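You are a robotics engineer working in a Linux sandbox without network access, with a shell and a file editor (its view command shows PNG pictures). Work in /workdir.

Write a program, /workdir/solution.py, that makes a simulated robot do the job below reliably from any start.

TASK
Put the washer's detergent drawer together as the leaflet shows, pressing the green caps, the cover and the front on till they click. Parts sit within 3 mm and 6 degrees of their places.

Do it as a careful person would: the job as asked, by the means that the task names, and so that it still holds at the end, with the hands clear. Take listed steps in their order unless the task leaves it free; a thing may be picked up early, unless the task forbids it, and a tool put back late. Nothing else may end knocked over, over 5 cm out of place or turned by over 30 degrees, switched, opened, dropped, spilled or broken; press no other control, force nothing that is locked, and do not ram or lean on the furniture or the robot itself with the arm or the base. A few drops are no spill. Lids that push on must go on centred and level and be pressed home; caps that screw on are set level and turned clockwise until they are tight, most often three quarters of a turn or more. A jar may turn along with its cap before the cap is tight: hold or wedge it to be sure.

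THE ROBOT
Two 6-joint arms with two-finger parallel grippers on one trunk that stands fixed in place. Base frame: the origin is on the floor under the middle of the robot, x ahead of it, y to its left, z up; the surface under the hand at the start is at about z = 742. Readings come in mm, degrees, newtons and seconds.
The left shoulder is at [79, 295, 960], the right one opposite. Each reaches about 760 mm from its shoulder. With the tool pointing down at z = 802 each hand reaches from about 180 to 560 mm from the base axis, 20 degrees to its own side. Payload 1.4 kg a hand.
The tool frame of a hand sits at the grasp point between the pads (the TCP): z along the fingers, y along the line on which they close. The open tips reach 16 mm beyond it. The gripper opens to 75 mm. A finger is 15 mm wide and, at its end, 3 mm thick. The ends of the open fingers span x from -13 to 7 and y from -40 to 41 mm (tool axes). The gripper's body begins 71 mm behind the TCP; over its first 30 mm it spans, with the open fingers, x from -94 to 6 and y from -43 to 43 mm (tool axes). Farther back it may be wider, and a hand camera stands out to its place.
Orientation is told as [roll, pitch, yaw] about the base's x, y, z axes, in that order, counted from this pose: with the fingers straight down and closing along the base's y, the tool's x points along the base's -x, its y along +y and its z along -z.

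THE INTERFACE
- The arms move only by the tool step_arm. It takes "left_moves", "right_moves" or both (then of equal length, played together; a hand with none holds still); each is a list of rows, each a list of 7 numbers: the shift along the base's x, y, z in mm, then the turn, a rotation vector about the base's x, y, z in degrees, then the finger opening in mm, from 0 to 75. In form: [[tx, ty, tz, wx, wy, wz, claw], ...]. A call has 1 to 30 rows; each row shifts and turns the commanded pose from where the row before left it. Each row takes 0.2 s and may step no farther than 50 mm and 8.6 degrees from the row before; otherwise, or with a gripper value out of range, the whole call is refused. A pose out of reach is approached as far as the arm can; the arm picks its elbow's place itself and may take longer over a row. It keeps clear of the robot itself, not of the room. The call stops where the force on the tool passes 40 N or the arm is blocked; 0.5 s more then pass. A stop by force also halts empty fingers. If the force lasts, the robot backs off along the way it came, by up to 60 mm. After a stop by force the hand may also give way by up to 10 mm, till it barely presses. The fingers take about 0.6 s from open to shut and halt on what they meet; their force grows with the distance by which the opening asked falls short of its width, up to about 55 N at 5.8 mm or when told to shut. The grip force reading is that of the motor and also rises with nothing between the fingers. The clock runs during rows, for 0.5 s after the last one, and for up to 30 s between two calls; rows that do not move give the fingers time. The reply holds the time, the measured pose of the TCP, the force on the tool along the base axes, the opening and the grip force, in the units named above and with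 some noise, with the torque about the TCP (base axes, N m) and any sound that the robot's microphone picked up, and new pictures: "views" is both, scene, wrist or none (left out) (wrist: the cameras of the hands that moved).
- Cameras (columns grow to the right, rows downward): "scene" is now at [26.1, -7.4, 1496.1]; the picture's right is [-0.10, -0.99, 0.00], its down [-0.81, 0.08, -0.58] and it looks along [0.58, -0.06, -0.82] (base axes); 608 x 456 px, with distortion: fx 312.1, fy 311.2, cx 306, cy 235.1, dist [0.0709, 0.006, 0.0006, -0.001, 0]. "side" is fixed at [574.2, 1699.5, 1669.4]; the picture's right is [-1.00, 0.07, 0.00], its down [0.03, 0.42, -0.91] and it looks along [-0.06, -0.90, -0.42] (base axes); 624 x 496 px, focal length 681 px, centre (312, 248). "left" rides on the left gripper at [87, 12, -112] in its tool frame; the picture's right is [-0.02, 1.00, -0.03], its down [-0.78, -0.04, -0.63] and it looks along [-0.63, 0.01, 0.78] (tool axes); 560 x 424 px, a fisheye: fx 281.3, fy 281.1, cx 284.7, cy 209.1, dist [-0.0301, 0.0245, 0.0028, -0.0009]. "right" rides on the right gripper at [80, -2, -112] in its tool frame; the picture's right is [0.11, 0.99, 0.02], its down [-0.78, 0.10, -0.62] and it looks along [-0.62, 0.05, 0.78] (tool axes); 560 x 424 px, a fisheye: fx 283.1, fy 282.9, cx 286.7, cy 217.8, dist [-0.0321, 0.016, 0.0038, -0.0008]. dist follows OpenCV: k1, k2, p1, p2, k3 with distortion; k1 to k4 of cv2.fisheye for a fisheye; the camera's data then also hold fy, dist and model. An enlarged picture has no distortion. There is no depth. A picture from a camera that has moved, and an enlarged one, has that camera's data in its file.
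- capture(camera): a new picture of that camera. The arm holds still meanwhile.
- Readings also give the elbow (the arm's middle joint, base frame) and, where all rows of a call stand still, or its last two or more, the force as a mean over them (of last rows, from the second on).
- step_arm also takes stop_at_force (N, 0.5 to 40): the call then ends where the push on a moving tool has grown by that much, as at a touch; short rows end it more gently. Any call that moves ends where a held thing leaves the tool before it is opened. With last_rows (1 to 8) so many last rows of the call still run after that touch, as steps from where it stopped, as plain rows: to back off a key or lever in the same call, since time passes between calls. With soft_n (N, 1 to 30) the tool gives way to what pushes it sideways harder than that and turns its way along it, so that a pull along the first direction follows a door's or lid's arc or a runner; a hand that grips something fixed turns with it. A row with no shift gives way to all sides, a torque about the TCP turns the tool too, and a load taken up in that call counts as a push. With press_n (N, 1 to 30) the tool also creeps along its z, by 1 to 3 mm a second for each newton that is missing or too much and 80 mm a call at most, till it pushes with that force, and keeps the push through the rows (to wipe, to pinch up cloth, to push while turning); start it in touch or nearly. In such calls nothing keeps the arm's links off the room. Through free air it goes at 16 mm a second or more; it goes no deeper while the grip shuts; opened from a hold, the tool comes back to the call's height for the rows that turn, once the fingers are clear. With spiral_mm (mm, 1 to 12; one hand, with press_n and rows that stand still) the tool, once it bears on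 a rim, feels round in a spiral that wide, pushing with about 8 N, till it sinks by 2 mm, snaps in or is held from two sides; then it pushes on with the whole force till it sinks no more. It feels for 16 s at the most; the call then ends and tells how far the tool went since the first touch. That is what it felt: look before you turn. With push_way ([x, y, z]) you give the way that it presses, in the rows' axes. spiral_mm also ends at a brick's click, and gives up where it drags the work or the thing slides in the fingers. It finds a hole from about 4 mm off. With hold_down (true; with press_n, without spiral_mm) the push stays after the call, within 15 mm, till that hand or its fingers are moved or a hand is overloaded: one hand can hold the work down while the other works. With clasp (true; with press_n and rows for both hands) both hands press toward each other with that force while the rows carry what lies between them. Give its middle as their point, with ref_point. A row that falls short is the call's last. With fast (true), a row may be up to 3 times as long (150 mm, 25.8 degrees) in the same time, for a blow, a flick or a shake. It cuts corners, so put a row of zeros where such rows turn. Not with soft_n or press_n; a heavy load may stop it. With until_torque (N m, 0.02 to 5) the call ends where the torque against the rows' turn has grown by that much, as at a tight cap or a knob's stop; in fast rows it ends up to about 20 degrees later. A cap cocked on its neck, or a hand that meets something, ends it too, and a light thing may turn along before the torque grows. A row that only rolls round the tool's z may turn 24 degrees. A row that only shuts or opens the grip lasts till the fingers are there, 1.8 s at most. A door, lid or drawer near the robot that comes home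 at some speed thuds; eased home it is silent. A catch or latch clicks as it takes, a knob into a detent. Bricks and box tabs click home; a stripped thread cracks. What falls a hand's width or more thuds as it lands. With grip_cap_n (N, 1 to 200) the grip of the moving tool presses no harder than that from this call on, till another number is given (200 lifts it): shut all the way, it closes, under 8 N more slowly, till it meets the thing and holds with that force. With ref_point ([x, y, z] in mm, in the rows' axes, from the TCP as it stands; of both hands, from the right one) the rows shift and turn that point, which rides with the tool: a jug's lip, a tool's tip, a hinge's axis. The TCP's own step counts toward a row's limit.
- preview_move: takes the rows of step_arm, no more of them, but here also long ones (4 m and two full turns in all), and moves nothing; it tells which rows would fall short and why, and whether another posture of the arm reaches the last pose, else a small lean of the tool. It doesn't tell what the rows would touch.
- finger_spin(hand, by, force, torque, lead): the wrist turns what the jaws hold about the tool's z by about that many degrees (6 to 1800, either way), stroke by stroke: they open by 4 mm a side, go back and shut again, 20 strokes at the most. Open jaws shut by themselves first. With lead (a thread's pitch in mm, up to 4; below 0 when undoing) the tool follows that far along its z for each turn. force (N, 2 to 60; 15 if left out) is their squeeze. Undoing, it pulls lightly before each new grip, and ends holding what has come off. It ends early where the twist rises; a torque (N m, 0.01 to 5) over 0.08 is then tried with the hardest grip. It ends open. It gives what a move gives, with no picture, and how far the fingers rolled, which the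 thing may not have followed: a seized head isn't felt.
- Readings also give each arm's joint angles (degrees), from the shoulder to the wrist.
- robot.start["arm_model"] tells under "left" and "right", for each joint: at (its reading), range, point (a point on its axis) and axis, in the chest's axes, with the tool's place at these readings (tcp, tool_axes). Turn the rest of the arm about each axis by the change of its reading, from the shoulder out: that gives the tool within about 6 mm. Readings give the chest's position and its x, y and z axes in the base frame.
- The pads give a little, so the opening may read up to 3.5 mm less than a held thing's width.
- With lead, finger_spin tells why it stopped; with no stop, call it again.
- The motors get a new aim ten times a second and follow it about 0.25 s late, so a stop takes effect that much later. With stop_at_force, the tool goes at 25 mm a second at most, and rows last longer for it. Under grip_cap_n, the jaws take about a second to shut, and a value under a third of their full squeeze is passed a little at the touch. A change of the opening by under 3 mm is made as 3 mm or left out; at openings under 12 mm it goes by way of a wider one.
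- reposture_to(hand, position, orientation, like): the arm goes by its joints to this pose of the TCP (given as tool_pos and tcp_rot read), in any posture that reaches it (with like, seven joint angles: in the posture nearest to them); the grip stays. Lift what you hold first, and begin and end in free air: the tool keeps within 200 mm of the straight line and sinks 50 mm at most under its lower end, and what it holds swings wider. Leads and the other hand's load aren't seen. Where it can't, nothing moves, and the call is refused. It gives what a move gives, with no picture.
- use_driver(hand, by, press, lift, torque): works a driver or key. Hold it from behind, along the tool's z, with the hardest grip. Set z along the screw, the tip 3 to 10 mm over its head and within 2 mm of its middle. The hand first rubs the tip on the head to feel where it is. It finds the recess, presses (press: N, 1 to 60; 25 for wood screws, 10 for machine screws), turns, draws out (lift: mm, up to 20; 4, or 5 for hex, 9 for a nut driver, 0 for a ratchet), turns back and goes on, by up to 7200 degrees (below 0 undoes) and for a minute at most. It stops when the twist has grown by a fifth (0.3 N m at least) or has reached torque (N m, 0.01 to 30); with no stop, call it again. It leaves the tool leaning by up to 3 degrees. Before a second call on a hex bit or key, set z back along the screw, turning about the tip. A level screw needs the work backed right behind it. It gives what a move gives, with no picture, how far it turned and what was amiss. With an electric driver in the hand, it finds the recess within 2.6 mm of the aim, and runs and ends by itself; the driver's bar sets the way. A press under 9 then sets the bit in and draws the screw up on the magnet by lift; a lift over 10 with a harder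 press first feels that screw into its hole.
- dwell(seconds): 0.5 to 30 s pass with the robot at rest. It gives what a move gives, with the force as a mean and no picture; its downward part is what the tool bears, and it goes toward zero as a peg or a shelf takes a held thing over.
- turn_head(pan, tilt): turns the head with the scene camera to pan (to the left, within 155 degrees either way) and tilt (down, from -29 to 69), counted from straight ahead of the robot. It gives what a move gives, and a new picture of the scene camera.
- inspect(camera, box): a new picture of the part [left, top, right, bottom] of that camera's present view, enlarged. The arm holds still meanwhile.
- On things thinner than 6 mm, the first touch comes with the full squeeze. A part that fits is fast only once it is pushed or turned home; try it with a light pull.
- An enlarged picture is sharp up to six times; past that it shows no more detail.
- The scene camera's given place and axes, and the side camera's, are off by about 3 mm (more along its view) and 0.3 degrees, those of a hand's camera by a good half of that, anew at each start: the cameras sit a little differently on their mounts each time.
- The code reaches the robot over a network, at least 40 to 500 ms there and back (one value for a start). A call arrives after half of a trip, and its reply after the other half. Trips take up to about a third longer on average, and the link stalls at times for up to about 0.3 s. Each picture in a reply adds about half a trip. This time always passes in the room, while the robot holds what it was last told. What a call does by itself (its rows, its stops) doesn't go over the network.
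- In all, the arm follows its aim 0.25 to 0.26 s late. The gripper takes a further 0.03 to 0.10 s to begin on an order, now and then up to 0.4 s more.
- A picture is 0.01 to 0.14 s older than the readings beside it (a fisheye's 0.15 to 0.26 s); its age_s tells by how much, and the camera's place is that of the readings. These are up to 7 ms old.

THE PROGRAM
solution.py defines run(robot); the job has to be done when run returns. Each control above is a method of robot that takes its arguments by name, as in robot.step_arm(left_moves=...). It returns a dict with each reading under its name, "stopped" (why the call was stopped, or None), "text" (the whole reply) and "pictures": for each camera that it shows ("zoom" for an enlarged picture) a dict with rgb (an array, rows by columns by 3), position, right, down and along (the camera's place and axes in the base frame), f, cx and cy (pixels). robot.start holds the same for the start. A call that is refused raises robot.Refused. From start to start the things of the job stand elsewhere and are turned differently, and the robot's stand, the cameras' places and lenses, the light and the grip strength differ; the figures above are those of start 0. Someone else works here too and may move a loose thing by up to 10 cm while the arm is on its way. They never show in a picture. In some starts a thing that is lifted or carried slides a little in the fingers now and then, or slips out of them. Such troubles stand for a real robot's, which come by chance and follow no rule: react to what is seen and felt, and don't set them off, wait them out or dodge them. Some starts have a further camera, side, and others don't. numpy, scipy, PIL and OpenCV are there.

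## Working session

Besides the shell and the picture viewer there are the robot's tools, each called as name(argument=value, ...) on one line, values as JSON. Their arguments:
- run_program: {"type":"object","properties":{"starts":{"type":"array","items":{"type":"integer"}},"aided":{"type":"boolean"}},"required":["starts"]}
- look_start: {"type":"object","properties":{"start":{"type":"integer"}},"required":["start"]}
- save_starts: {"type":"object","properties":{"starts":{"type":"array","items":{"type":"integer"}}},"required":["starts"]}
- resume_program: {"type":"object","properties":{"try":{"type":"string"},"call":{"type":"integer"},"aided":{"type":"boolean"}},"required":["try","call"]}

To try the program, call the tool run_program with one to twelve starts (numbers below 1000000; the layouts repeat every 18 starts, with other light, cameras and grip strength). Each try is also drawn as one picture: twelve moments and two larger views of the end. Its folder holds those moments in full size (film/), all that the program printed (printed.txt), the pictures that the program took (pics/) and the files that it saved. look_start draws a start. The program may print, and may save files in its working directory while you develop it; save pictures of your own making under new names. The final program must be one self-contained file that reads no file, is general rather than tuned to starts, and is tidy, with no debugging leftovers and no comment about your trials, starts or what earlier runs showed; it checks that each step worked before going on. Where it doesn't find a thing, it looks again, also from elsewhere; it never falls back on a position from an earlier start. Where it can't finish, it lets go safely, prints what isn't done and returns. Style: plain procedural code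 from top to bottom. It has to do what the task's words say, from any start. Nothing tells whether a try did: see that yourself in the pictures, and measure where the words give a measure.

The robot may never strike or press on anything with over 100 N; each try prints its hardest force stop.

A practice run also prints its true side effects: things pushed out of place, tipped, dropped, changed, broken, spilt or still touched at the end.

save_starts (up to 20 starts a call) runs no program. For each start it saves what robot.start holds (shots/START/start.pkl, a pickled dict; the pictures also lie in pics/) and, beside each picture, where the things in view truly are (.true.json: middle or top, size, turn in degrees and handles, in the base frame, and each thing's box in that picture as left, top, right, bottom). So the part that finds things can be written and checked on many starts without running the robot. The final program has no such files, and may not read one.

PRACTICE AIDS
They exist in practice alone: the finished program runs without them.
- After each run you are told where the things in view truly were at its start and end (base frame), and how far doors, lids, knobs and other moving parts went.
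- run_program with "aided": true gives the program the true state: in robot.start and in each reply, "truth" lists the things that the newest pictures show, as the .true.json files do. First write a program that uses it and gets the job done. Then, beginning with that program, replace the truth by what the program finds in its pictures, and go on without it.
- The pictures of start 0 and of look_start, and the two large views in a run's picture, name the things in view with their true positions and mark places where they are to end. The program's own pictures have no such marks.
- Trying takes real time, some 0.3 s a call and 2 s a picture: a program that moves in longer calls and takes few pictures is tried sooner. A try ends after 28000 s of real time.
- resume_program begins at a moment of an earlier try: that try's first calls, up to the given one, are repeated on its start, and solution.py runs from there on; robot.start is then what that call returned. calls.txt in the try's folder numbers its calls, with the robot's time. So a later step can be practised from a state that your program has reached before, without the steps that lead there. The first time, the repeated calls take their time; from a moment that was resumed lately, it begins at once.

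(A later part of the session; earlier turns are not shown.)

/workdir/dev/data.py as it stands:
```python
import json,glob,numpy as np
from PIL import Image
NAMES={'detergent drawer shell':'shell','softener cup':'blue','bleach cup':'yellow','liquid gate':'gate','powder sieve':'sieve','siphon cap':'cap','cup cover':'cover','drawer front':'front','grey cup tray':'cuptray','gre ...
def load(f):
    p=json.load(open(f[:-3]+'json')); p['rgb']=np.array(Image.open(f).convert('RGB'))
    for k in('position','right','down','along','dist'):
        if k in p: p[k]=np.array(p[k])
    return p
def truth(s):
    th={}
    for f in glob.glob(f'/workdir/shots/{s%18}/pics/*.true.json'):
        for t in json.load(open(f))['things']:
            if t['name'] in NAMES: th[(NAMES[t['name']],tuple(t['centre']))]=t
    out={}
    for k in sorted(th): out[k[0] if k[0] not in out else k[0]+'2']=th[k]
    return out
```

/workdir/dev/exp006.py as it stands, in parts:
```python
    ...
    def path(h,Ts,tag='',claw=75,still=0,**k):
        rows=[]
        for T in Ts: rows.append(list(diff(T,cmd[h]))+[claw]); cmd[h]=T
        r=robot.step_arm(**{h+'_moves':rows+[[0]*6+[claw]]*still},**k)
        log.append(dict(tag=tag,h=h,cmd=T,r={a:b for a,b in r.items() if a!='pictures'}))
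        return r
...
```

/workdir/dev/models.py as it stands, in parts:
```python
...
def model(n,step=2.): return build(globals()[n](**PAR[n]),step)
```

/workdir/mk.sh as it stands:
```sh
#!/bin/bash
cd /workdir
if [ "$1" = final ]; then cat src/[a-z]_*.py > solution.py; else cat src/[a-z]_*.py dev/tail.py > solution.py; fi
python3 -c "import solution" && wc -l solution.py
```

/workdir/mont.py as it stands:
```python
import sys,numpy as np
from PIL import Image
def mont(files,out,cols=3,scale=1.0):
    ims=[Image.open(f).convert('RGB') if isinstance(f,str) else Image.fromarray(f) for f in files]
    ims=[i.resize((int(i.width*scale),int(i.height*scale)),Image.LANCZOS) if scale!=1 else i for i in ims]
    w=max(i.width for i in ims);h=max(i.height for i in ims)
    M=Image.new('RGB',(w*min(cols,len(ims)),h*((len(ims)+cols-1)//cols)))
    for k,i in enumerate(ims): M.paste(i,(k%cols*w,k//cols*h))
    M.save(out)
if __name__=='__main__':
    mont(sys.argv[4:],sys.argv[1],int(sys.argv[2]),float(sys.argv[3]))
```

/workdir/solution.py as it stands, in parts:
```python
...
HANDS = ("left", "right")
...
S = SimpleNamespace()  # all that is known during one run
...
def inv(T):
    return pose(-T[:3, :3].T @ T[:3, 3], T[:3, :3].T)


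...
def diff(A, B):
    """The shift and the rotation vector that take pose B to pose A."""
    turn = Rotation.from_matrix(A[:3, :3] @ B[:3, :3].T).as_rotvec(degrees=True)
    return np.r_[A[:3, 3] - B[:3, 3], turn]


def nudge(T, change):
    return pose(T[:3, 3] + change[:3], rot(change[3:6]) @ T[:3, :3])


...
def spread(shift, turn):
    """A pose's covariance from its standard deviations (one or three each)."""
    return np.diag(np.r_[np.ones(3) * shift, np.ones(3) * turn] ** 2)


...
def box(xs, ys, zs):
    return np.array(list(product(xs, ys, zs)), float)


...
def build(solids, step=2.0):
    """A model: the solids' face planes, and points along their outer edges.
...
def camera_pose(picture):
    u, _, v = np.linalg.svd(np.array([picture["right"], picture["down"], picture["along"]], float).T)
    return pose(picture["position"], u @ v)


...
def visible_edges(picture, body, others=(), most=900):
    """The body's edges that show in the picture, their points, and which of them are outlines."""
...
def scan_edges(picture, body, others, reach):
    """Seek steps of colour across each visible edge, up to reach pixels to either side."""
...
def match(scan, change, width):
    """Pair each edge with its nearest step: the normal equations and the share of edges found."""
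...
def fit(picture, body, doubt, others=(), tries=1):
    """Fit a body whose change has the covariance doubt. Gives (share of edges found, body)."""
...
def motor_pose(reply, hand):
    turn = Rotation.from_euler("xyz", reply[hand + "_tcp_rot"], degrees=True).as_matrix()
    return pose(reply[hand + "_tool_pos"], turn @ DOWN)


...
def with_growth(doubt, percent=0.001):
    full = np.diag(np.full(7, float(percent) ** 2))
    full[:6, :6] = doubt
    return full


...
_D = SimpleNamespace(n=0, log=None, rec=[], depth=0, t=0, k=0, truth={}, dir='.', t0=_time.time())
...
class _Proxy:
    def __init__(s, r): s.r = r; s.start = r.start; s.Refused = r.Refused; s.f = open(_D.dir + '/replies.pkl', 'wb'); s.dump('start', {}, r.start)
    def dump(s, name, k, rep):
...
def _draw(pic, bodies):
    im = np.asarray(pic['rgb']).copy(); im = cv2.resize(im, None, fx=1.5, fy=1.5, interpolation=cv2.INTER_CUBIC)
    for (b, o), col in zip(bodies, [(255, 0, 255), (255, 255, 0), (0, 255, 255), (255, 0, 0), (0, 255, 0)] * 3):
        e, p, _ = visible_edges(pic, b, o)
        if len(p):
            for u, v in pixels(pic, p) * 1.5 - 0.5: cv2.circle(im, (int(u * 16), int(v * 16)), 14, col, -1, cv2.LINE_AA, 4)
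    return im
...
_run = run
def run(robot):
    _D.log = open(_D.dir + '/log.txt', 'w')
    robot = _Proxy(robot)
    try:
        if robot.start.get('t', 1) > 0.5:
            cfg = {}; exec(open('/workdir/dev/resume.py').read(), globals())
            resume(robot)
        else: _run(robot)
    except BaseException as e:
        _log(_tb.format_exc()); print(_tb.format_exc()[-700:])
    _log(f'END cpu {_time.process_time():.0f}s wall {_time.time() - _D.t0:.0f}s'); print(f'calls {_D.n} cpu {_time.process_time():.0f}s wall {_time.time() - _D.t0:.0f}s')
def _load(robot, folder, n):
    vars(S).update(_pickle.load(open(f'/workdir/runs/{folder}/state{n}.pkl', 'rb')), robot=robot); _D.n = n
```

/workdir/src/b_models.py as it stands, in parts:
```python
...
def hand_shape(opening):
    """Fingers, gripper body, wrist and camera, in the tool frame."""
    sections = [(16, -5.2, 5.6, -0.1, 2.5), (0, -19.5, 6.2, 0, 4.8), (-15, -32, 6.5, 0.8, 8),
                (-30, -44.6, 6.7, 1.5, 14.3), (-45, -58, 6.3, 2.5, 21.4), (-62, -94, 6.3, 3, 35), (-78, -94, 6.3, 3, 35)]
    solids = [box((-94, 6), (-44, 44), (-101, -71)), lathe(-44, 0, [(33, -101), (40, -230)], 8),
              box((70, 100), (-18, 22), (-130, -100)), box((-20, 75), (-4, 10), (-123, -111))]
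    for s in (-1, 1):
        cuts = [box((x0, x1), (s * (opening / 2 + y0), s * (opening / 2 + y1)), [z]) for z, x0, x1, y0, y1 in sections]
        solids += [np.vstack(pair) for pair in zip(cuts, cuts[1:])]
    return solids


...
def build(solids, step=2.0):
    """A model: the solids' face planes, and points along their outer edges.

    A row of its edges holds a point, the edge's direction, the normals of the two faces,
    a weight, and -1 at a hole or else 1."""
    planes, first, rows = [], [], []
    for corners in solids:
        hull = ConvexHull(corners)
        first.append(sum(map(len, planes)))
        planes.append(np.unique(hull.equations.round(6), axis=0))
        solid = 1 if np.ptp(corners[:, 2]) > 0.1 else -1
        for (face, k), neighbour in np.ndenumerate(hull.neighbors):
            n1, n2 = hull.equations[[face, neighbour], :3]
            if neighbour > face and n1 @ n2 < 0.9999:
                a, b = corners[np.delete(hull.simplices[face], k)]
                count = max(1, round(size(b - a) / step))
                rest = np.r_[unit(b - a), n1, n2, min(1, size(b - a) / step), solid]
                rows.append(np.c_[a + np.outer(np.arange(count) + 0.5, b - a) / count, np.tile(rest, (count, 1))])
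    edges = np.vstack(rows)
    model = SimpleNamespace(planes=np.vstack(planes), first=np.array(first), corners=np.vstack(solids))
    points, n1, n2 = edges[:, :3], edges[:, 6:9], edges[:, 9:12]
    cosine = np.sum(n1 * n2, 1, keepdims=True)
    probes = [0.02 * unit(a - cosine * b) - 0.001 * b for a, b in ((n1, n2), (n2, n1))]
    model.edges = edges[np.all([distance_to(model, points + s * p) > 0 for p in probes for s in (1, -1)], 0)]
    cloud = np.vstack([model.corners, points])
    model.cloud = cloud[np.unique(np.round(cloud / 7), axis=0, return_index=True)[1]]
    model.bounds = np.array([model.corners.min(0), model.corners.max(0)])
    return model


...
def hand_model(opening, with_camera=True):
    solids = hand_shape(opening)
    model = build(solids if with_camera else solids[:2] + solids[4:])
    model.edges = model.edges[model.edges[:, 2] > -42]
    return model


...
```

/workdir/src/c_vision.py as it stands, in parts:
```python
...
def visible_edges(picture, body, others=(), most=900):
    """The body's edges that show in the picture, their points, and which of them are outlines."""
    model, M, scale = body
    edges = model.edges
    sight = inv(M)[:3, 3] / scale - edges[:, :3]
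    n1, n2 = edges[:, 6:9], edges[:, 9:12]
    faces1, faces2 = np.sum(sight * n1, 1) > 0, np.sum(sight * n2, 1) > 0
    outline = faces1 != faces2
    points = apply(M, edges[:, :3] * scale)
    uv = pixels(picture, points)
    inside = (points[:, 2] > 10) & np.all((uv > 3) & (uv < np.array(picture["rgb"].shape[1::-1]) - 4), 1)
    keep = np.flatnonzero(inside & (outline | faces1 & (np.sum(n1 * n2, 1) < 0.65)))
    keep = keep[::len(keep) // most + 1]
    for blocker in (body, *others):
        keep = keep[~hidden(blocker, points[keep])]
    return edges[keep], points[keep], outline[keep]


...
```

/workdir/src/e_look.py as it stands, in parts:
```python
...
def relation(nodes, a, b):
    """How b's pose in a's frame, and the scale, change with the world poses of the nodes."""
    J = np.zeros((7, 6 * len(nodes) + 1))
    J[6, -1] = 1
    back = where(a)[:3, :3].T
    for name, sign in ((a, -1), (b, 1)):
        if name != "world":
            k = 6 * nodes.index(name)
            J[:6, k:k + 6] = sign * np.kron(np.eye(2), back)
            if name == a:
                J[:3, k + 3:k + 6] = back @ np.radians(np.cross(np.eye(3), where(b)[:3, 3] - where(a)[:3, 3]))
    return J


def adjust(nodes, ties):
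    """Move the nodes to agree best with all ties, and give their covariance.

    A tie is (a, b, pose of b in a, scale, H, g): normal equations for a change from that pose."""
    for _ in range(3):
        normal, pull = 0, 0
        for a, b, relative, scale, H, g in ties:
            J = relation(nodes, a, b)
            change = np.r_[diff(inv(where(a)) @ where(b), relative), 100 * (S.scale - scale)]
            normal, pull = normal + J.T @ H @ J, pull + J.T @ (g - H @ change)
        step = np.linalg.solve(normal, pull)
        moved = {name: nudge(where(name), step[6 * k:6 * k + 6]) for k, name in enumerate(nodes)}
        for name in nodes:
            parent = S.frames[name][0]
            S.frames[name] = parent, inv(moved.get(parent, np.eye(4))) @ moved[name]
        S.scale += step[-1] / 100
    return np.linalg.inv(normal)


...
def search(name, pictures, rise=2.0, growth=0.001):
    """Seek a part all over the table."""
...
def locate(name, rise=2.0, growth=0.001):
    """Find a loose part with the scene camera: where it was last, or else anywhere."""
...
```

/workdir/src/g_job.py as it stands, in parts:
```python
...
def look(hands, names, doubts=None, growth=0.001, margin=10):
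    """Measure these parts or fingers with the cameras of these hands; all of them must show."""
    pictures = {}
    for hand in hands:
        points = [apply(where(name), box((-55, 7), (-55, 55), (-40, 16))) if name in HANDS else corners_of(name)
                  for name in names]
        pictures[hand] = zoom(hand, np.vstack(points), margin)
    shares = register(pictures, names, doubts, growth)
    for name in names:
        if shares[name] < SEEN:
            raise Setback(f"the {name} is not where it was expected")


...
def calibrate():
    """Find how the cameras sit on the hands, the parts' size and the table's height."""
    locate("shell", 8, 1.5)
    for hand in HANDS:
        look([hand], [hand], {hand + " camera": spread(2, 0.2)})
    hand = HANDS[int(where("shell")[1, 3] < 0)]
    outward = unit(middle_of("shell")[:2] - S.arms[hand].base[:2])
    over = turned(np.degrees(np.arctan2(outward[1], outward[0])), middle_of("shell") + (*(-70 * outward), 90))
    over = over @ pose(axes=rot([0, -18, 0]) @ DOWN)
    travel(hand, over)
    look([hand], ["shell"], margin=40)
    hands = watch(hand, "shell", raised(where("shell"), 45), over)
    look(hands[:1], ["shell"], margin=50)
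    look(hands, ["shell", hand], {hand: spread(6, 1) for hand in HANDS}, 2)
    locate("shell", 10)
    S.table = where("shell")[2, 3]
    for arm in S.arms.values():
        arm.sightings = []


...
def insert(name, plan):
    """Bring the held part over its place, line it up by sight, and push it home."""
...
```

run_program(starts=[1])

```text
start 1: the program ran to its end; ended at 38 s after 8 calls; force stops 0; side effects: none; picture: runs/007_start1/film.png
truly, at the start (base frame, mm): detergent drawer shell middle [543.0, -11.0, 766.0], turned 74.0 degrees; softener cup middle [536.0, 239.0, 768.0], turned 80.0 degrees; bleach cup middle [536.0, 327.0, 768.0], turned 63.0 degrees; liquid gate middle [604.0, -218.0, 776.0], turned 87.0 degrees; powder sieve middle [453.0, 220.0, 775.0], turned 11.0 degrees; siphon cap middle [450.0, 331.0, 773.0], turned -39.0 degrees; siphon cap middle [486.0, 290.0, 773.0], turned -72.0 degrees; cup cover middle [547.0, -208.0, 759.0], turned 96.0 degrees; drawer front middle [653.0, -220.0, 778.0], turned -93.0 degrees; green t-shirt middle [573.0, 569.0, 777.0], its own corners (two of the hem, then the upper outer ends) [[493.0, 569.0, 745.0], [567.0, 591.0, 743.0], [596.0, 472.0, 742.0], [509.0, 638.0, 744.0]], the middle of its top edge [669.0, 522.0, 743.0], 17% lying open; grey panel tray middle [586.0, -217.0, 749.0], turned -93.0 degrees; grey cup tray middle [514.0, 278.0, 750.0], turned -95.0 degrees
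truly, at the end (base frame, mm): detergent drawer shell middle [543.0, -11.0, 766.0], turned 74.0 degrees; softener cup middle [536.0, 239.0, 768.0], turned 80.0 degrees; bleach cup middle [536.0, 327.0, 768.0], turned 63.0 degrees; liquid gate middle [604.0, -218.0, 776.0], turned 87.0 degrees; powder sieve middle [453.0, 220.0, 775.0], turned 11.0 degrees; siphon cap middle [450.0, 331.0, 773.0], turned -39.0 degrees; siphon cap middle [486.0, 290.0, 773.0], turned -72.0 degrees; cup cover middle [547.0, -208.0, 759.0], turned 96.0 degrees; drawer front middle [653.0, -220.0, 778.0], turned -93.0 degrees
Traceback (most recent call last):
  File "solution.py", line 1327, in run
    else: _run(robot)
          ~~~~^^^^^^^
  File "solution.py", line 1227, in run
    calibrate()
    ~~~~~~~~~^^
  File "solution.py", line 1281, in g
    try: r = f(*a, **k)
             ~^^^^^^^^^
  File "solution.py", line 1088, in calibrate
    look([hand], [hand], {hand + " camera": spread(2, 0.2)})
    ~~~~^^^^^^^^^^^^^^^^^^^^^^^^^^^^^^^^^^^^^^^^^^^^^^^^^^^^
  File "solution.py", line 1071, in look
    raise Setback(f"the {name} is not where it was expected")
<run_path>.Setback: the left is not where it was expected

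calls 8 cpu 27s wall 57s
```

```bash
cd /workdir/runs/007_start1 && head -14 log.txt; ls; python3 ../../mont.py /tmp/m1.png 2 0.9 o*.jpg
```

```text
[  1     2s] > calibrate
[  1     2s]  > locate shell 8 1.5
[  2     5s]     . l 13 [-81.8  21.5 -18.2] at [149.4 521.4 950.8] lag [ 0.5 -1.4 -0.7 -0.3 -0.3  0.3] F [2.1 2.3 1.4] o 75.0 0.0  
[  3     9s]     . r 13 [-136.5  -96.5  -13.2] at [ 150.8 -520.6  951.0] lag [-0.9  0.6 -0.9 -0.2 -0.2 -0.4] F [ 0.2  1.1 -0.5] o 75.0 0.0  
[  7     9s]    CONFIRM shell True [0.9, 0.9, 0.9, 0.53, 0.5] [0.89, 0.89, 0.45] [533.5  -8.0 751.8   0.2  -0.3  74.1] 0.985 o007_shell.jpg (0.5s)
[  7     9s]   search shell True (25.3s)
[  8     9s]  REG ['left'] {'left': 0.39} scale 0.9852 o008_left.jpg (0.2s)
[  8     9s]        left moved [-0.0  0.0  0.0  0.0 -0.0 -0.0] err [-0.0  0.0  0.0  0.0 -0.0 -0.0] mount [-3.3 -0.5  3.9 -0.1  0.2  0.1]
[  8     9s]  SETBACK calibrate the left is not where it was expected
[  8     9s] Traceback (most recent call last):
  File "solution.py", line 1327, in run
    else: _run(robot)
          ~~~~^^^^^^^
  File "solution.py", line 1227, in run
calls.txt
film
film.png
log.txt
o007_shell.jpg
o008_left.jpg
pics
printed.txt
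replies.pkl
solution.py
```

View /tmp/m1.png

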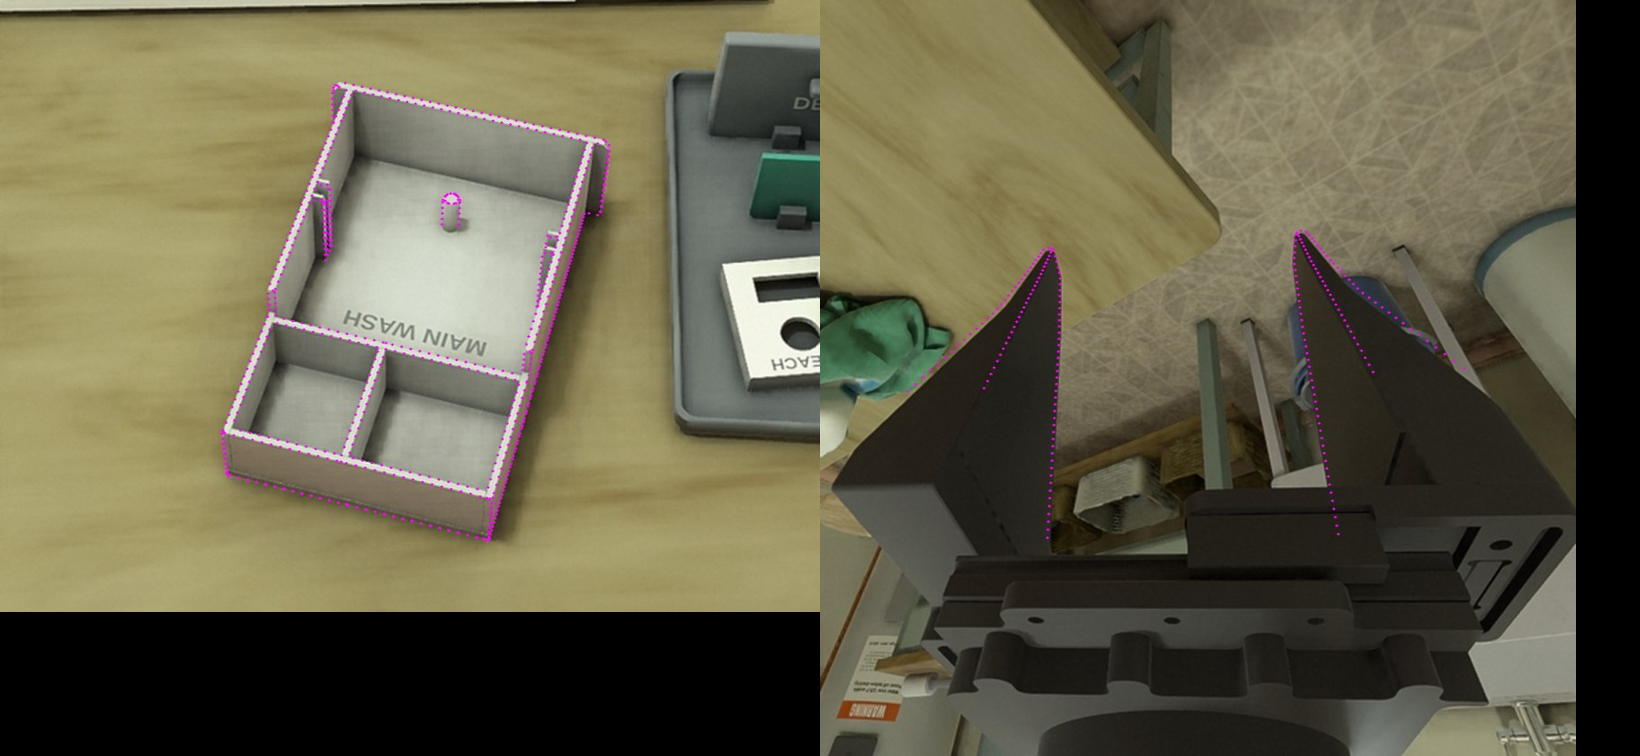

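```bash
cd /workdir && cat > dev/dimfit.py <<'E'
"""Generic dimension calibration with the src machinery. shape(par)->solids. views: list of dict(pic,M,scale,doubt(7x7),others,kw)."""
import sys; sys.path[:0]=['/workdir','/workdir/dev']
import numpy as np, solution as X
from solution import *
def edge_index(solids, model):
    """for every edge point of model: (i,j,t) into stacked corners"""
    C=np.vstack(solids); out=np.zeros((len(model.edges),3)); best=np.full(len(model.edges),1e9); o=0
    P=model.edges[:,:3]
    for c in solids:
        h=ConvexHull(c); pairs={tuple(sorted(np.delete(s,k))) for s in h.simplices for k in range(3)}
        for i,j in pairs:
            a,b=c[i],c[j]; t=np.clip((P-a)@(b-a)/((b-a)@(b-a)),0,1); d=np.linalg.norm(a+t[:,None]*(b-a)-P,axis=1)
            m=d<best-1e-9; best[m]=d[m]; out[m]=np.c_[np.full(m.sum(),i+o),np.full(m.sum(),j+o),t[m]]
        o+=len(c)
    return out
def dimfit(shape,par,free,views,iters=6,post=lambda m:m,sig=1.0,outline_only=False,widths=None):
    par=dict(par); p0=dict(par)
    for v in views: v.setdefault('M0',v['M']); v.setdefault('s0',v['scale'])
    for it in range(iters):
        cache={}
        A=np.eye(len(free))/sig**2; b=-np.array([par[k]-p0[k] for k in free])/sig**2; back=[]; fs=[]
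        for v in views:
            key=tuple(sorted(v.get('kw',{}).items()))
            if key not in cache:
                sol=shape(par,**dict(key)); m=post(build(sol)); idx=edge_index(sol,m); C=np.vstack(sol)
                m.edges=np.c_[m.edges,np.arange(len(m.edges))]
                dP=[]
                for k in free:
                    dC=(np.vstack(shape({**par,k:par[k]+.01},**dict(key)))-C)*100
                    dP.append(dC[idx[:,0].astype(int)]*(1-idx[:,2:])+dC[idx[:,1].astype(int)]*idx[:,2:])
                cache[key]=m,np.array(dP).reshape(len(free),len(m.edges),3)
            m,dP=cache[key]; body=(m,v['M'],v['scale']); v['body']=body
            sc=scan_edges(v['pic'],body,v.get('others',()),7 if not widths else int(7*max(1,widths[it]/1.5)))
            if sc is None: continue
            e,_,ol=visible_edges(v['pic'],body,v.get('others',()),900 if (not widths or int(7*max(1,widths[it]/1.5))<8) else 450)
            if outline_only: sc.strength=sc.strength*ol[:,None]; sc.total=e[ol,12].sum()
            Jp=np.einsum('ni,kni->nk',sc.J[:,:3],dP[:,e[:,-1].astype(int)]@v['M'][:3,:3].T*v['scale'])
            sc.J=np.c_[sc.J,Jp]
            H,g,f=match(sc,np.zeros(7+len(free)),widths[it] if widths else max(1,2-it*.3)); fs.append(f); v['found']=f
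            F=np.linalg.inv(v['doubt']); H[:7,:7]+=F; g[:7]-=F@np.r_[diff(v['M'],v['M0']),100*(v['scale']-v['s0'])]
            Hi=np.linalg.inv(H[:7,:7]); A+=H[7:,7:]-H[7:,:7]@Hi@H[:7,7:]; b+=g[7:]-H[7:,:7]@Hi@g[:7]; back.append((v,Hi,H[:7,7:],g[:7]))
        d=np.linalg.solve(A,b) if free else np.zeros(0)
        for k,x in zip(free,d): par[k]+=x
        for v,Hi,B,g in back:
            c=Hi@(g-B@d); v['M']=nudge(v['M'],c); v['scale']+=c[6]/100
        print(it,'found %.3f'%np.mean(fs),flush=True)
    if free: print({k:(round(float(par[k]),2),round(float(s),2)) for k,s in zip(free,np.sqrt(np.diag(np.linalg.inv(A))))})
    return par
E
cat > dev/t_fing.py <<'E'
from dimfit import *
import data,glob,pickle
Z=[15,8,0,-15,-30,-45]
par={}
for i,(z,x0,x1,y0,y1) in enumerate([(15,-5.2,5.6,-0.1,2.5),(8,-12,6,0,3.6),(0,-19.5,6.2,0,4.8),(-15,-32,6.5,0.8,8),(-30,-44.6,6.7,1.5,14.3),(-45,-58,6.3,2.5,21.4)]):
    par.update({f'z{i}':z,f'a{i}':x0,f'b{i}':x1,f'i{i}':y0,f'o{i}':y1,f'f{i}':y1-.05})
def shape(p,opening=75):
    sol=[box((-94, 6), (-44, 44), (-101, -71))]
    for s in(-1,1):
        cuts=[np.array([(p[f'a{i}'],s*(opening/2+p[f'i{i}']),p[f'z{i}']),(p[f'b{i}'],s*(opening/2+p[f'i{i}']),p[f'z{i}']),(p[f'b{i}'],s*(opening/2+p[f'o{i}']),p[f'z{i}']),(p[f'a{i}'],s*(opening/2+p[f'o{i}']),p[f'z{i}'])]) for i in range(6)]
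        sol+=[np.vstack(q) for q in zip(cuts,cuts[1:])]
    return sol
def post(m): m.edges=m.edges[m.edges[:,2]>-22]; return m
S.rng=np.random.default_rng(0)
views=[]
for st in range(18):
    s=pickle.load(open(f'/workdir/shots/{st}/start.pkl','rb'))
    for h in HANDS:
        pic=s['pictures'][h]; views.append(dict(pic=pic,M=inv(camera_pose(pic))@motor_pose(s,h),scale=1.,doubt=with_growth(spread((1.8,1.8,3.5),.18)),kw=dict(opening=75),tag=(st,h)))
for cam,h,z,T,op in pickle.load(open('/workdir/runs/006_start1/shots.pkl','rb')):
    if cam!='scene': views.append(dict(pic=z,M=inv(camera_pose(z))@T,scale=1.,doubt=with_growth(spread((1.8,1.8,3.5),.18) if cam==h else spread(15,3)),kw=dict(opening=round(op)),tag=(cam,h,round(op))))
for v in views:
    m=post(build(shape(par,**v['kw']))); v['M0']=v['M']
    f,b=fit(v['pic'],(m,v['M'],1.),v['doubt'],(),8 if v['doubt'][0,0]>50 else 1); v['M']=b[1]
free=['z0']+[f'{c}{i}' for i in range(5) for c in 'abio' if not(c=='i' and i<2)]
par['i0']=0
par=dimfit(shape,par,free,views,12,post,sig=1.,outline_only=True)
D=[]
for v in views:
    d=diff(v['M'],v['M0']); D.append(d); print(v['tag'],d,round(v['found'],2))
print(np.mean(D[:36],0),np.std(D[:36],0))
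from mont import mont
mont([X._draw(v['pic'],[(v['body'],())]) for v in views[36:]],'/tmp/m1.png',4,.55)
E
cd dev && python3 t_fing.py
```

```text
0 found 0.969
1 found 0.972
2 found 0.967
3 found 0.960
4 found 0.956
5 found 0.956
6 found 0.956
7 found 0.956
8 found 0.956
9 found 0.956
10 found 0.956
11 found 0.956
{'z0': (14.29, 0.29), 'a0': (-5.33, 0.37), 'b0': (5.53, 0.26), 'o0': (2.39, 0.14), 'a1': (-11.23, 0.41), 'b1': (5.74, 0.32), 'o1': (3.52, 0.2), 'a2': (-18.75, 0.39), 'b2': (5.87, 0.29), 'i2': (0.16, 0.07), 'o2': (4.74, 0.16), 'a3': (-31.69, 0.43), 'b3': (6.27, 0.29), 'i3': (0.95, 0.09), 'o3': (7.41, 0.19), 'a4': (-44.55, 0.67), 'b4': (6.32, 0.5), 'i4': (1.76, 0.21), 'o4': (14.28, 0.56)}
(0, 'left') [ 1.1  2.2  4.4 -0.0  0.0  0.0] 0.97
(0, 'right') [ 2.9 -0.7 -3.5 -0.0  0.0 -0.0] 0.95
(1, 'left') [-0.1 -0.3 -2.3 -0.0 -0.0 -0.1] 0.97
(1, 'right') [ 1.3 -2.0 -1.3 -0.0 -0.0 -0.1] 0.96
(2, 'left') [0.3 1.9 1.7 0.0 0.0 0.1] 0.98
(2, 'right') [ 0.6 -1.1  1.7 -0.0  0.0 -0.0] 0.95
(3, 'left') [ 3.0  0.6 -8.6  0.0 -0.0 -0.0] 0.95
(3, 'right') [ 2.3 -0.7  2.8  0.0  0.0 -0.0] 0.96
(4, 'left') [ 1.4  1.0 -0.1 -0.0 -0.0 -0.2] 0.95
(4, 'right') [-1.2  0.2 -1.3 -0.0  0.0  0.0] 0.92
(5, 'left') [ 0.4  1.4  5.8 -0.0 -0.0 -0.0] 0.98
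(5, 'right') [ 1.5 -1.2  3.4  0.0 -0.0 -0.0] 0.95
(6, 'left') [-0.6 -0.0 -1.3 -0.0 -0.0 -0.1] 0.97
(6, 'right') [ 1.1 -0.4 -0.8 -0.0  0.0 -0.1] 0.9
(7, 'left') [1.4 0.6 2.4 0.0 0.0 0.0] 0.95
(7, 'right') [-0.6 -0.4 -0.4  0.0 -0.0  0.0] 0.97
(8, 'left') [-0.3  1.4 -1.5  0.0 -0.0 -0.0] 0.96
(8, 'right') [ 1.7  0.2  3.5 -0.0  0.0  0.1] 0.96
(9, 'left') [-0.0  1.6  1.6  0.0 -0.0  0.0] 0.96
(9, 'right') [ 0.2 -1.4  0.0 -0.0  0.0  0.1] 0.97
(10, 'left') [-0.0  0.8  0.1  0.0 -0.0 -0.0] 0.97
(10, 'right') [ 0.5 -0.1  4.3 -0.0  0.0  0.0] 0.98
(11, 'left') [ 2.4  0.9 -2.7 -0.0  0.0  0.1] 0.95
(11, 'right') [ 2.2 -1.5  2.7  0.0  0.0  0.1] 0.96
(12, 'left') [ 0.5  1.5 -2.5 -0.0 -0.0 -0.0] 0.95
(12, 'right') [ 0.2 -1.8 -1.9  0.0  0.0  0.1] 0.95
(13, 'left') [-1.9  0.4 -0.2 -0.0 -0.0 -0.0] 0.95
(13, 'right') [-0.2 -0.1  1.0 -0.0  0.0  0.0] 0.98
(14, 'left') [ 1.6  2.6 -0.3 -0.0 -0.0 -0.0] 0.97
(14, 'right') [ 0.9 -1.3  1.0  0.0  0.0 -0.0] 0.98
(15, 'left') [ 2.2  0.6  0.5  0.0  0.0 -0.0] 0.96
(15, 'right') [ 0.1 -0.9  2.2  0.0  0.0  0.1] 0.96
(16, 'left') [ 0.8  2.0  2.7 -0.0 -0.0  0.0] 0.96
(16, 'right') [-0.9  0.3  2.1  0.0 -0.0  0.0] 0.96
(17, 'left') [ 1.5  1.2  2.4 -0.0 -0.0 -0.1] 0.97
(17, 'right') [ 0.7 -0.4  2.2 -0.0 -0.0  0.0] 0.94
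('right', 'right', 75) [ 1.7 -2.3 -0.6  0.0  0.0 -0.0] 0.97
('right', 'right', 75) [ 1.6 -2.6 -0.8  0.0  0.0 -0.1] 0.92
('right', 'right', 40) [ 1.0 -2.7 -1.2 -0.0  0.0 -0.1] 0.93
('right', 'right', 10) [ 1.4 -2.4 -3.9 -0.0  0.1 -0.1] 0.96
('right', 'right', 75) [ 1.8 -2.4 -0.7 -0.0 -0.0 -0.0] 0.97
('right', 'left', 75) [ 3.3  5.8 -4.5  1.3  0.1 -3.3] 0.96
('right', 'left', 75) [ 4.4  4.8 -9.2  1.1 -1.9 -2.7] 0.97
('right', 'left', 75) [  6.0   5.9 -17.4   1.0  -0.4  -3.5] 0.92
('right', 'left', 75) [ 6.3  7.5 -7.1  1.7  1.5 -3.8] 0.98
('right', 'left', 75) [  7.6  14.3 -17.0  -2.1  -0.2  -4.1] 0.91
('right', 'left', 75) [  6.7  13.6 -16.1  -1.5  -0.3  -4.1] 0.93
('left', 'left', 75) [ 0.4 -0.2 -1.7 -0.0 -0.0 -0.1] 0.92
[ 0.7  0.2  0.6 -0.0 -0.0  0.0] [1.1 1.2 2.7 0.0 0.0 0.1]
```

View /tmp/m1.png

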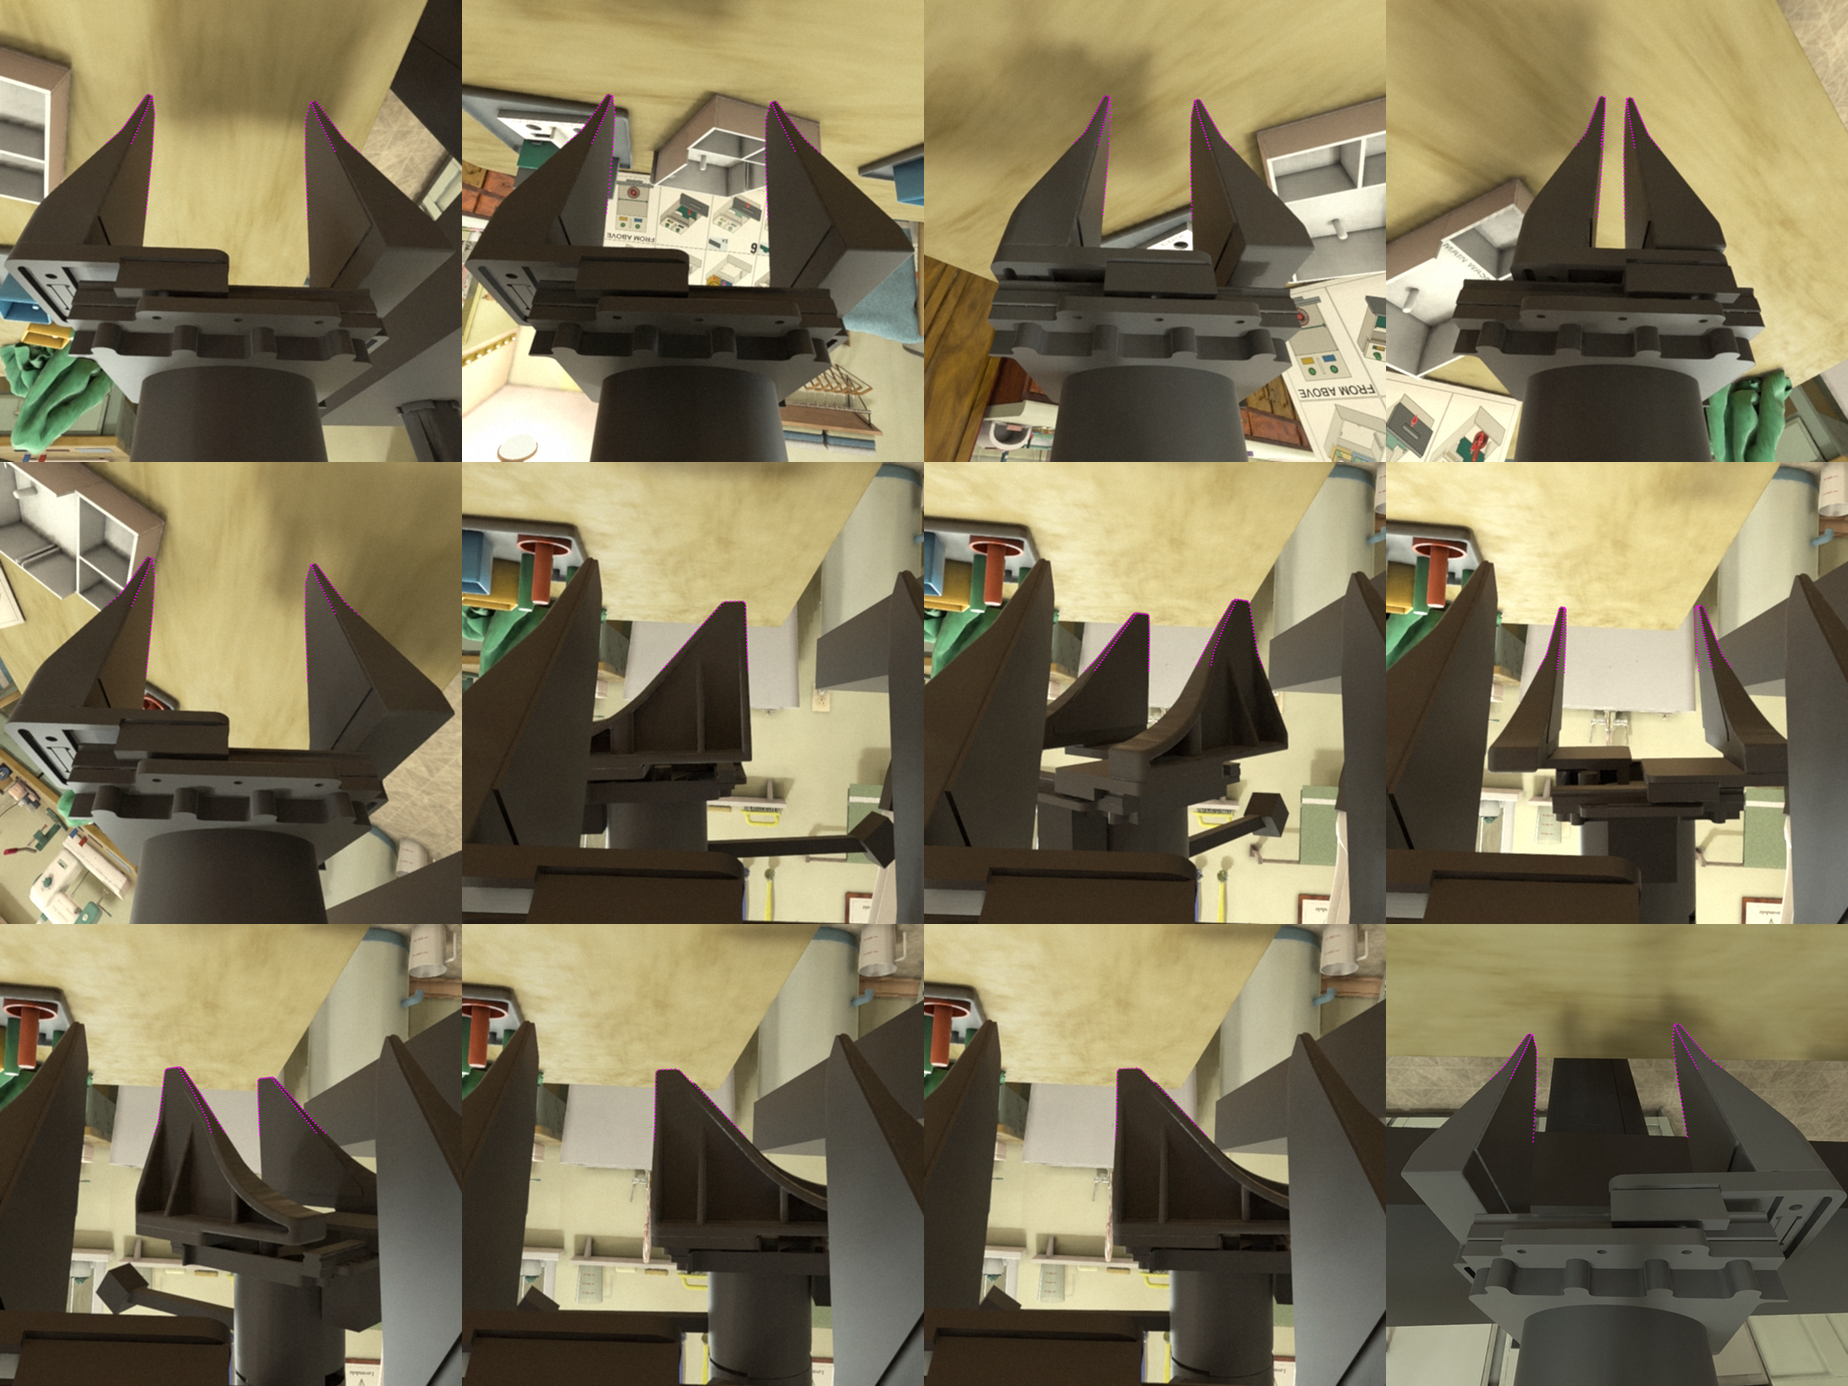

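```bash
cd /workdir && python3 - <<'E'
def sub(p,*pairs):
    p='/workdir/src/'+p; s=open(p).read()
    for a,b in zip(pairs[::2],pairs[1::2]):
        assert a in s,(p,a); s=s.replace(a,b)
    open(p,'w').write(s)
open('/workdir/dev/ed.py','w').write('''def sub(p,*pairs):
    p=p if p.startswith('/') else '/workdir/src/'+p; s=open(p).read()
    for a,b in zip(pairs[::2],pairs[1::2]):
        assert a in s,(p,a); s=s.replace(a,b)
    open(p,'w').write(s)
def func(p,name,new):
    """replace a top-level function"""
    import re
    p='/workdir/src/'+p; s=open(p).read()
    i=s.index('def '+name+'('); m=re.search(r'\\n\\n\\n(?=\\S|$)',s[i:]); j=i+m.end() if m else len(s)
    open(p,'w').write(s[:i]+(new.strip('\\n')+('\\n\\n\\n' if m else '\\n') if new else '')+s[j:])
''')
sub('b_models.py','''    sections = [(16, -5.2, 5.6, -0.1, 2.5), (0, -19.5, 6.2, 0, 4.8), (-15, -32, 6.5, 0.8, 8),
''','''    sections = [(14.3, -5.3, 5.5, 0, 2.4), (8, -11.2, 5.7, 0, 3.5), (0, -18.8, 5.9, 0.15, 4.7), (-15, -31.7, 6.3, 0.95, 7.4),
''','(-30, -44.6, 6.7, 1.5, 14.3)','(-30, -44.6, 6.3, 1.8, 14.3)',
'    model.edges = model.edges[model.edges[:, 2] > -42]','    model.edges, model.dark = model.edges[model.edges[:, 2] > -22], True',
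'first=np.array(first), corners=np.vstack(solids))','first=np.array(first), corners=np.vstack(solids), dark=False)')
sub('c_vision.py','(np.sum(n1 * n2, 1) < 0.65)))','(np.sum(n1 * n2, 1) < 0.65) & (not model.dark)))')
sub('g_job.py','''    locate("shell", 8, 1.5)
    for hand in HANDS:
        look([hand], [hand], {hand + " camera": spread(2, 0.2)})
''','''    for hand in HANDS:
        look([hand], [hand], {hand + " camera": spread(3.5, 0.2)})
    locate("shell", 8, 1.5)
''','box((-55, 7), (-55, 55), (-40, 16))','box((-38, 7), (-46, 46), (-22, 16))')
E
./mk.sh
```

```text
1332 solution.py
```

run_program(starts=[1], aided=true)

```text
start 1: the program ran to its end; ended at 3 s after 2 calls; force stops 0; side effects: none; picture: runs/008_start1/film.png
truly, at the start (base frame, mm): detergent drawer shell middle [543.0, -11.0, 766.0], turned 74.0 degrees; softener cup middle [536.0, 239.0, 768.0], turned 80.0 degrees; bleach cup middle [536.0, 327.0, 768.0], turned 63.0 degrees; liquid gate middle [604.0, -218.0, 776.0], turned 87.0 degrees; powder sieve middle [453.0, 220.0, 775.0], turned 11.0 degrees; siphon cap middle [450.0, 331.0, 773.0], turned -39.0 degrees; siphon cap middle [486.0, 290.0, 773.0], turned -72.0 degrees; cup cover middle [547.0, -208.0, 759.0], turned 96.0 degrees; drawer front middle [653.0, -220.0, 778.0], turned -93.0 degrees; green t-shirt middle [573.0, 569.0, 777.0], its own corners (two of the hem, then the upper outer ends) [[493.0, 569.0, 745.0], [567.0, 591.0, 743.0], [596.0, 472.0, 742.0], [509.0, 638.0, 744.0]], the middle of its top edge [669.0, 522.0, 743.0], 17% lying open; grey panel tray middle [586.0, -217.0, 749.0], turned -93.0 degrees; grey cup tray middle [514.0, 278.0, 750.0], turned -95.0 degrees
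truly, at the end (base frame, mm): detergent drawer shell middle [543.0, -11.0, 766.0], turned 74.0 degrees; softener cup middle [536.0, 239.0, 768.0], turned 80.0 degrees; bleach cup middle [536.0, 327.0, 768.0], turned 63.0 degrees; liquid gate middle [604.0, -218.0, 776.0], turned 87.0 degrees; powder sieve middle [453.0, 220.0, 775.0], turned 11.0 degrees; siphon cap middle [450.0, 331.0, 773.0], turned -39.0 degrees; siphon cap middle [486.0, 290.0, 773.0], turned -72.0 degrees; cup cover middle [547.0, -208.0, 759.0], turned 96.0 degrees; drawer front middle [653.0, -220.0, 778.0], turned -93.0 degrees; green t-shirt middle [573.0, 569.0, 777.0], its own corners (two of the hem, then the upper outer ends) [[493.0, 569.0, 745.0], [567.0, 591.0, 743.0], [596.0, 472.0, 742.0], [509.0, 638.0, 744.0]], the middle of its top edge [669.0, 522.0, 743.0], 17% lying open; grey panel tray middle [586.0, -217.0, 749.0], turned -93.0 degrees; grey cup tray middle [514.0, 278.0, 750.0], turned -95.0 degrees
Traceback (most recent call last):
  File "solution.py", line 1327, in run
    else: _run(robot)
          ~~~~^^^^^^^
  File "solution.py", line 1227, in run
    calibrate()
    ~~~~~~~~~^^
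  File "solution.py", line 1281, in g
    try: r = f(*a, **k)
             ~^^^^^^^^^
  File "solution.py", line 1087, in calibrate
    look([hand], [hand], {hand + " camera": spread(3.5, 0.2)})
    ~~~~^^^^^^^^^^^^^^^^^^^^^^^^^^^^^^^^^^^^^^^^^^^^^^^^^^^^^^
  File "solution.py", line 1071, in look
    raise Setback(f"the {name} is not where it was expected")
<run_path>.Setback: the left is not where it was expected

calls 2 cpu 1s wall 4s
```

```bash
cd /workdir/runs/008_start1 && head -4 log.txt; python3 ../../mont.py /tmp/m1.png 2 0.8 o*.jpg; cat > /workdir/dev/replay.py <<'E'
"""Offline: replays recorded replies (ignores the arguments). usage: Replay(folder, n) continues after call n"""
import sys,pickle,glob,os; sys.path[:0]=['/workdir','/workdir/dev']
import numpy as np, cv2, solution as X
from solution import *
def replies(folder):
    f=open(glob.glob(f'/workdir/runs/{folder}*')[0]+'/replies.pkl','rb') if not os.path.exists(f'/workdir/runs/{folder}') else open(f'/workdir/runs/{folder}/replies.pkl','rb'); R=[]
    while True:
        try: R.append(pickle.load(f))
        except EOFError: return R
def dec(r): return {**r,'pictures':{c:{**p,'rgb':cv2.imdecode(p['rgb'],1)} for c,p in r['pictures'].items()}}
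class Done(Exception): pass
class Replay:
    class Refused(Exception): pass
    def __init__(s,folder,n=0): s.R=replies(folder); s.i=n; s.start=dec(s.R[n][2])
    def __getattr__(s,name):
        def call(**k):
            s.i+=1
            if s.i>=len(s.R): raise Done('end of record')
            if s.R[s.i][0]!=name: raise Done(f'diverged at {s.i}: {name} vs {s.R[s.i][0]}')
            return dec(s.R[s.i][2])
        return call
os.makedirs('/tmp/o',exist_ok=True); X._D.dir='/tmp/o'; X._D.log=sys.stdout
if __name__=='__main__':
    try: X._run(X._Proxy(Replay(sys.argv[1])))
    except Done as e: print(e)
E
```

```text
[  1     2s] > calibrate
[  2     2s]  REG ['left'] {'left': 0.1} scale 0.9750 o002_left.jpg (0.2s)
[  2     2s]        left moved [ 0.0  0.0  0.0 -0.0  0.0 -0.0] err [ 0.0  0.0  0.0 -0.0  0.0 -0.0] mount [-7.3 -0.8  7.9  0.0  0.0 -0.0]
[  2     2s]  SETBACK calibrate the left is not where it was expected
```

View /tmp/m1.png

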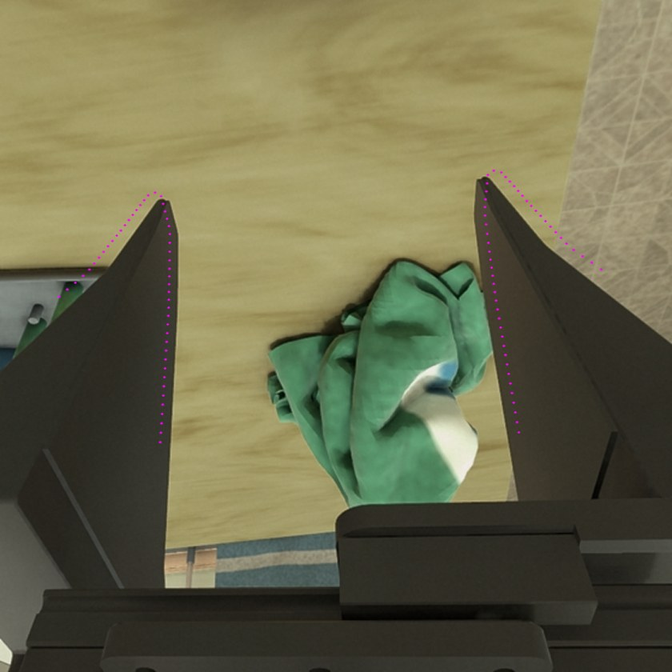

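```bash
cd /workdir && python3 - <<'E'
import sys; sys.path.insert(0,'dev')
from ed import *
sub('e_look.py','''    J[6, -1] = 1
''','''    J[6, -1] = b not in HANDS or a == "world"
''','100 * (S.scale - scale)]','100 * (S.scale - scale) * J[6, -1]]')
E
./mk.sh; python3 dev/replay.py 008; python3 dev/replay.py 007 | tail -3
```

```text
1332 solution.py
[  1     2s] > calibrate
[  2     2s]  REG ['left'] {'left': 0.96} scale 0.9750 o002_left.jpg (0.2s)
[  2     2s]        left moved [ 0.0  0.0  0.0  0.0 -0.0  0.0] err [ 0.0  0.0  0.0  0.0 -0.0  0.0] mount [-1.3 -0.3  1.2 -0.1 -0.1  0.1]
end of record
[  1     2s] > calibrate
diverged at 2: inspect vs step_arm
```

run_program(starts=[1], aided=true)

```text
start 1: the program ran to its end; ended at 295 s after 123 calls; force stops 0; side effects: disp bleach is still touched; picture: runs/009_start1/film.png
truly, at the start (base frame, mm): detergent drawer shell middle [543.0, -11.0, 766.0], turned 74.0 degrees; softener cup middle [536.0, 239.0, 768.0], turned 80.0 degrees; bleach cup middle [536.0, 327.0, 768.0], turned 63.0 degrees; liquid gate middle [604.0, -218.0, 776.0], turned 87.0 degrees; powder sieve middle [453.0, 220.0, 775.0], turned 11.0 degrees; siphon cap middle [450.0, 331.0, 773.0], turned -39.0 degrees; siphon cap middle [486.0, 290.0, 773.0], turned -72.0 degrees; cup cover middle [547.0, -208.0, 759.0], turned 96.0 degrees; drawer front middle [653.0, -220.0, 778.0], turned -93.0 degrees; green t-shirt middle [573.0, 569.0, 777.0], its own corners (two of the hem, then the upper outer ends) [[493.0, 569.0, 745.0], [567.0, 591.0, 743.0], [596.0, 472.0, 742.0], [509.0, 638.0, 744.0]], the middle of its top edge [669.0, 522.0, 743.0], 17% lying open; grey panel tray middle [586.0, -217.0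, 749.0], turned -93.0 degrees; grey cup tray middle [514.0, 278.0, 750.0], turned -95.0 degrees
truly, at the end (base frame, mm): detergent drawer shell middle [357.0, -1.0, 766.0], turned 45.0 degrees; softener cup middle [296.0, 24.0, 768.0], turned 45.0 degrees; bleach cup middle [330.0, 62.0, 815.0], turned 45.0 degrees; liquid gate middle [604.0, -218.0, 776.0], turned 87.0 degrees; powder sieve middle [453.0, 220.0, 775.0], turned 11.0 degrees; siphon cap middle [450.0, 331.0, 773.0], turned -39.0 degrees; siphon cap middle [486.0, 290.0, 773.0], turned -72.0 degrees; cup cover middle [547.0, -208.0, 759.0], turned 96.0 degrees; drawer front middle [653.0, -220.0, 778.0], turned -93.0 degrees; grey cup tray middle [514.0, 278.0, 750.0], turned -95.0 degrees; grey panel tray middle [586.0, -217.0, 749.0], turned -93.0 degrees
t):
  File "solution.py", line 1327, in run
    else: _run(robot)
          ~~~~^^^^^^^
  File "solution.py", line 1231, in run
    fit_part(name)
    ~~~~~~~~^^^^^^
  File "solution.py", line 1281, in g
    try: r = f(*a, **k)
             ~^^^^^^^^^
  File "solution.py", line 1210, in fit_part
    insert(name, plan)
    ~~~~~~^^^^^^^^^^^^
  File "solution.py", line 1281, in g
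    try: r = f(*a, **k)
             ~^^^^^^^^^
  File "solution.py", line 1181, in insert
    travel(hand, aloft(hand, goal(), 80))
    ~~~~~~^^^^^^^^^^^^^^^^^^^^^^^^^^^^^^^
  File "solution.py", line 670, in travel
    raise Setback(f"the {hand} hand did not arrive")
<run_path>.Setback: the left hand did not arrive

calls 123 cpu 70s wall 365s
```

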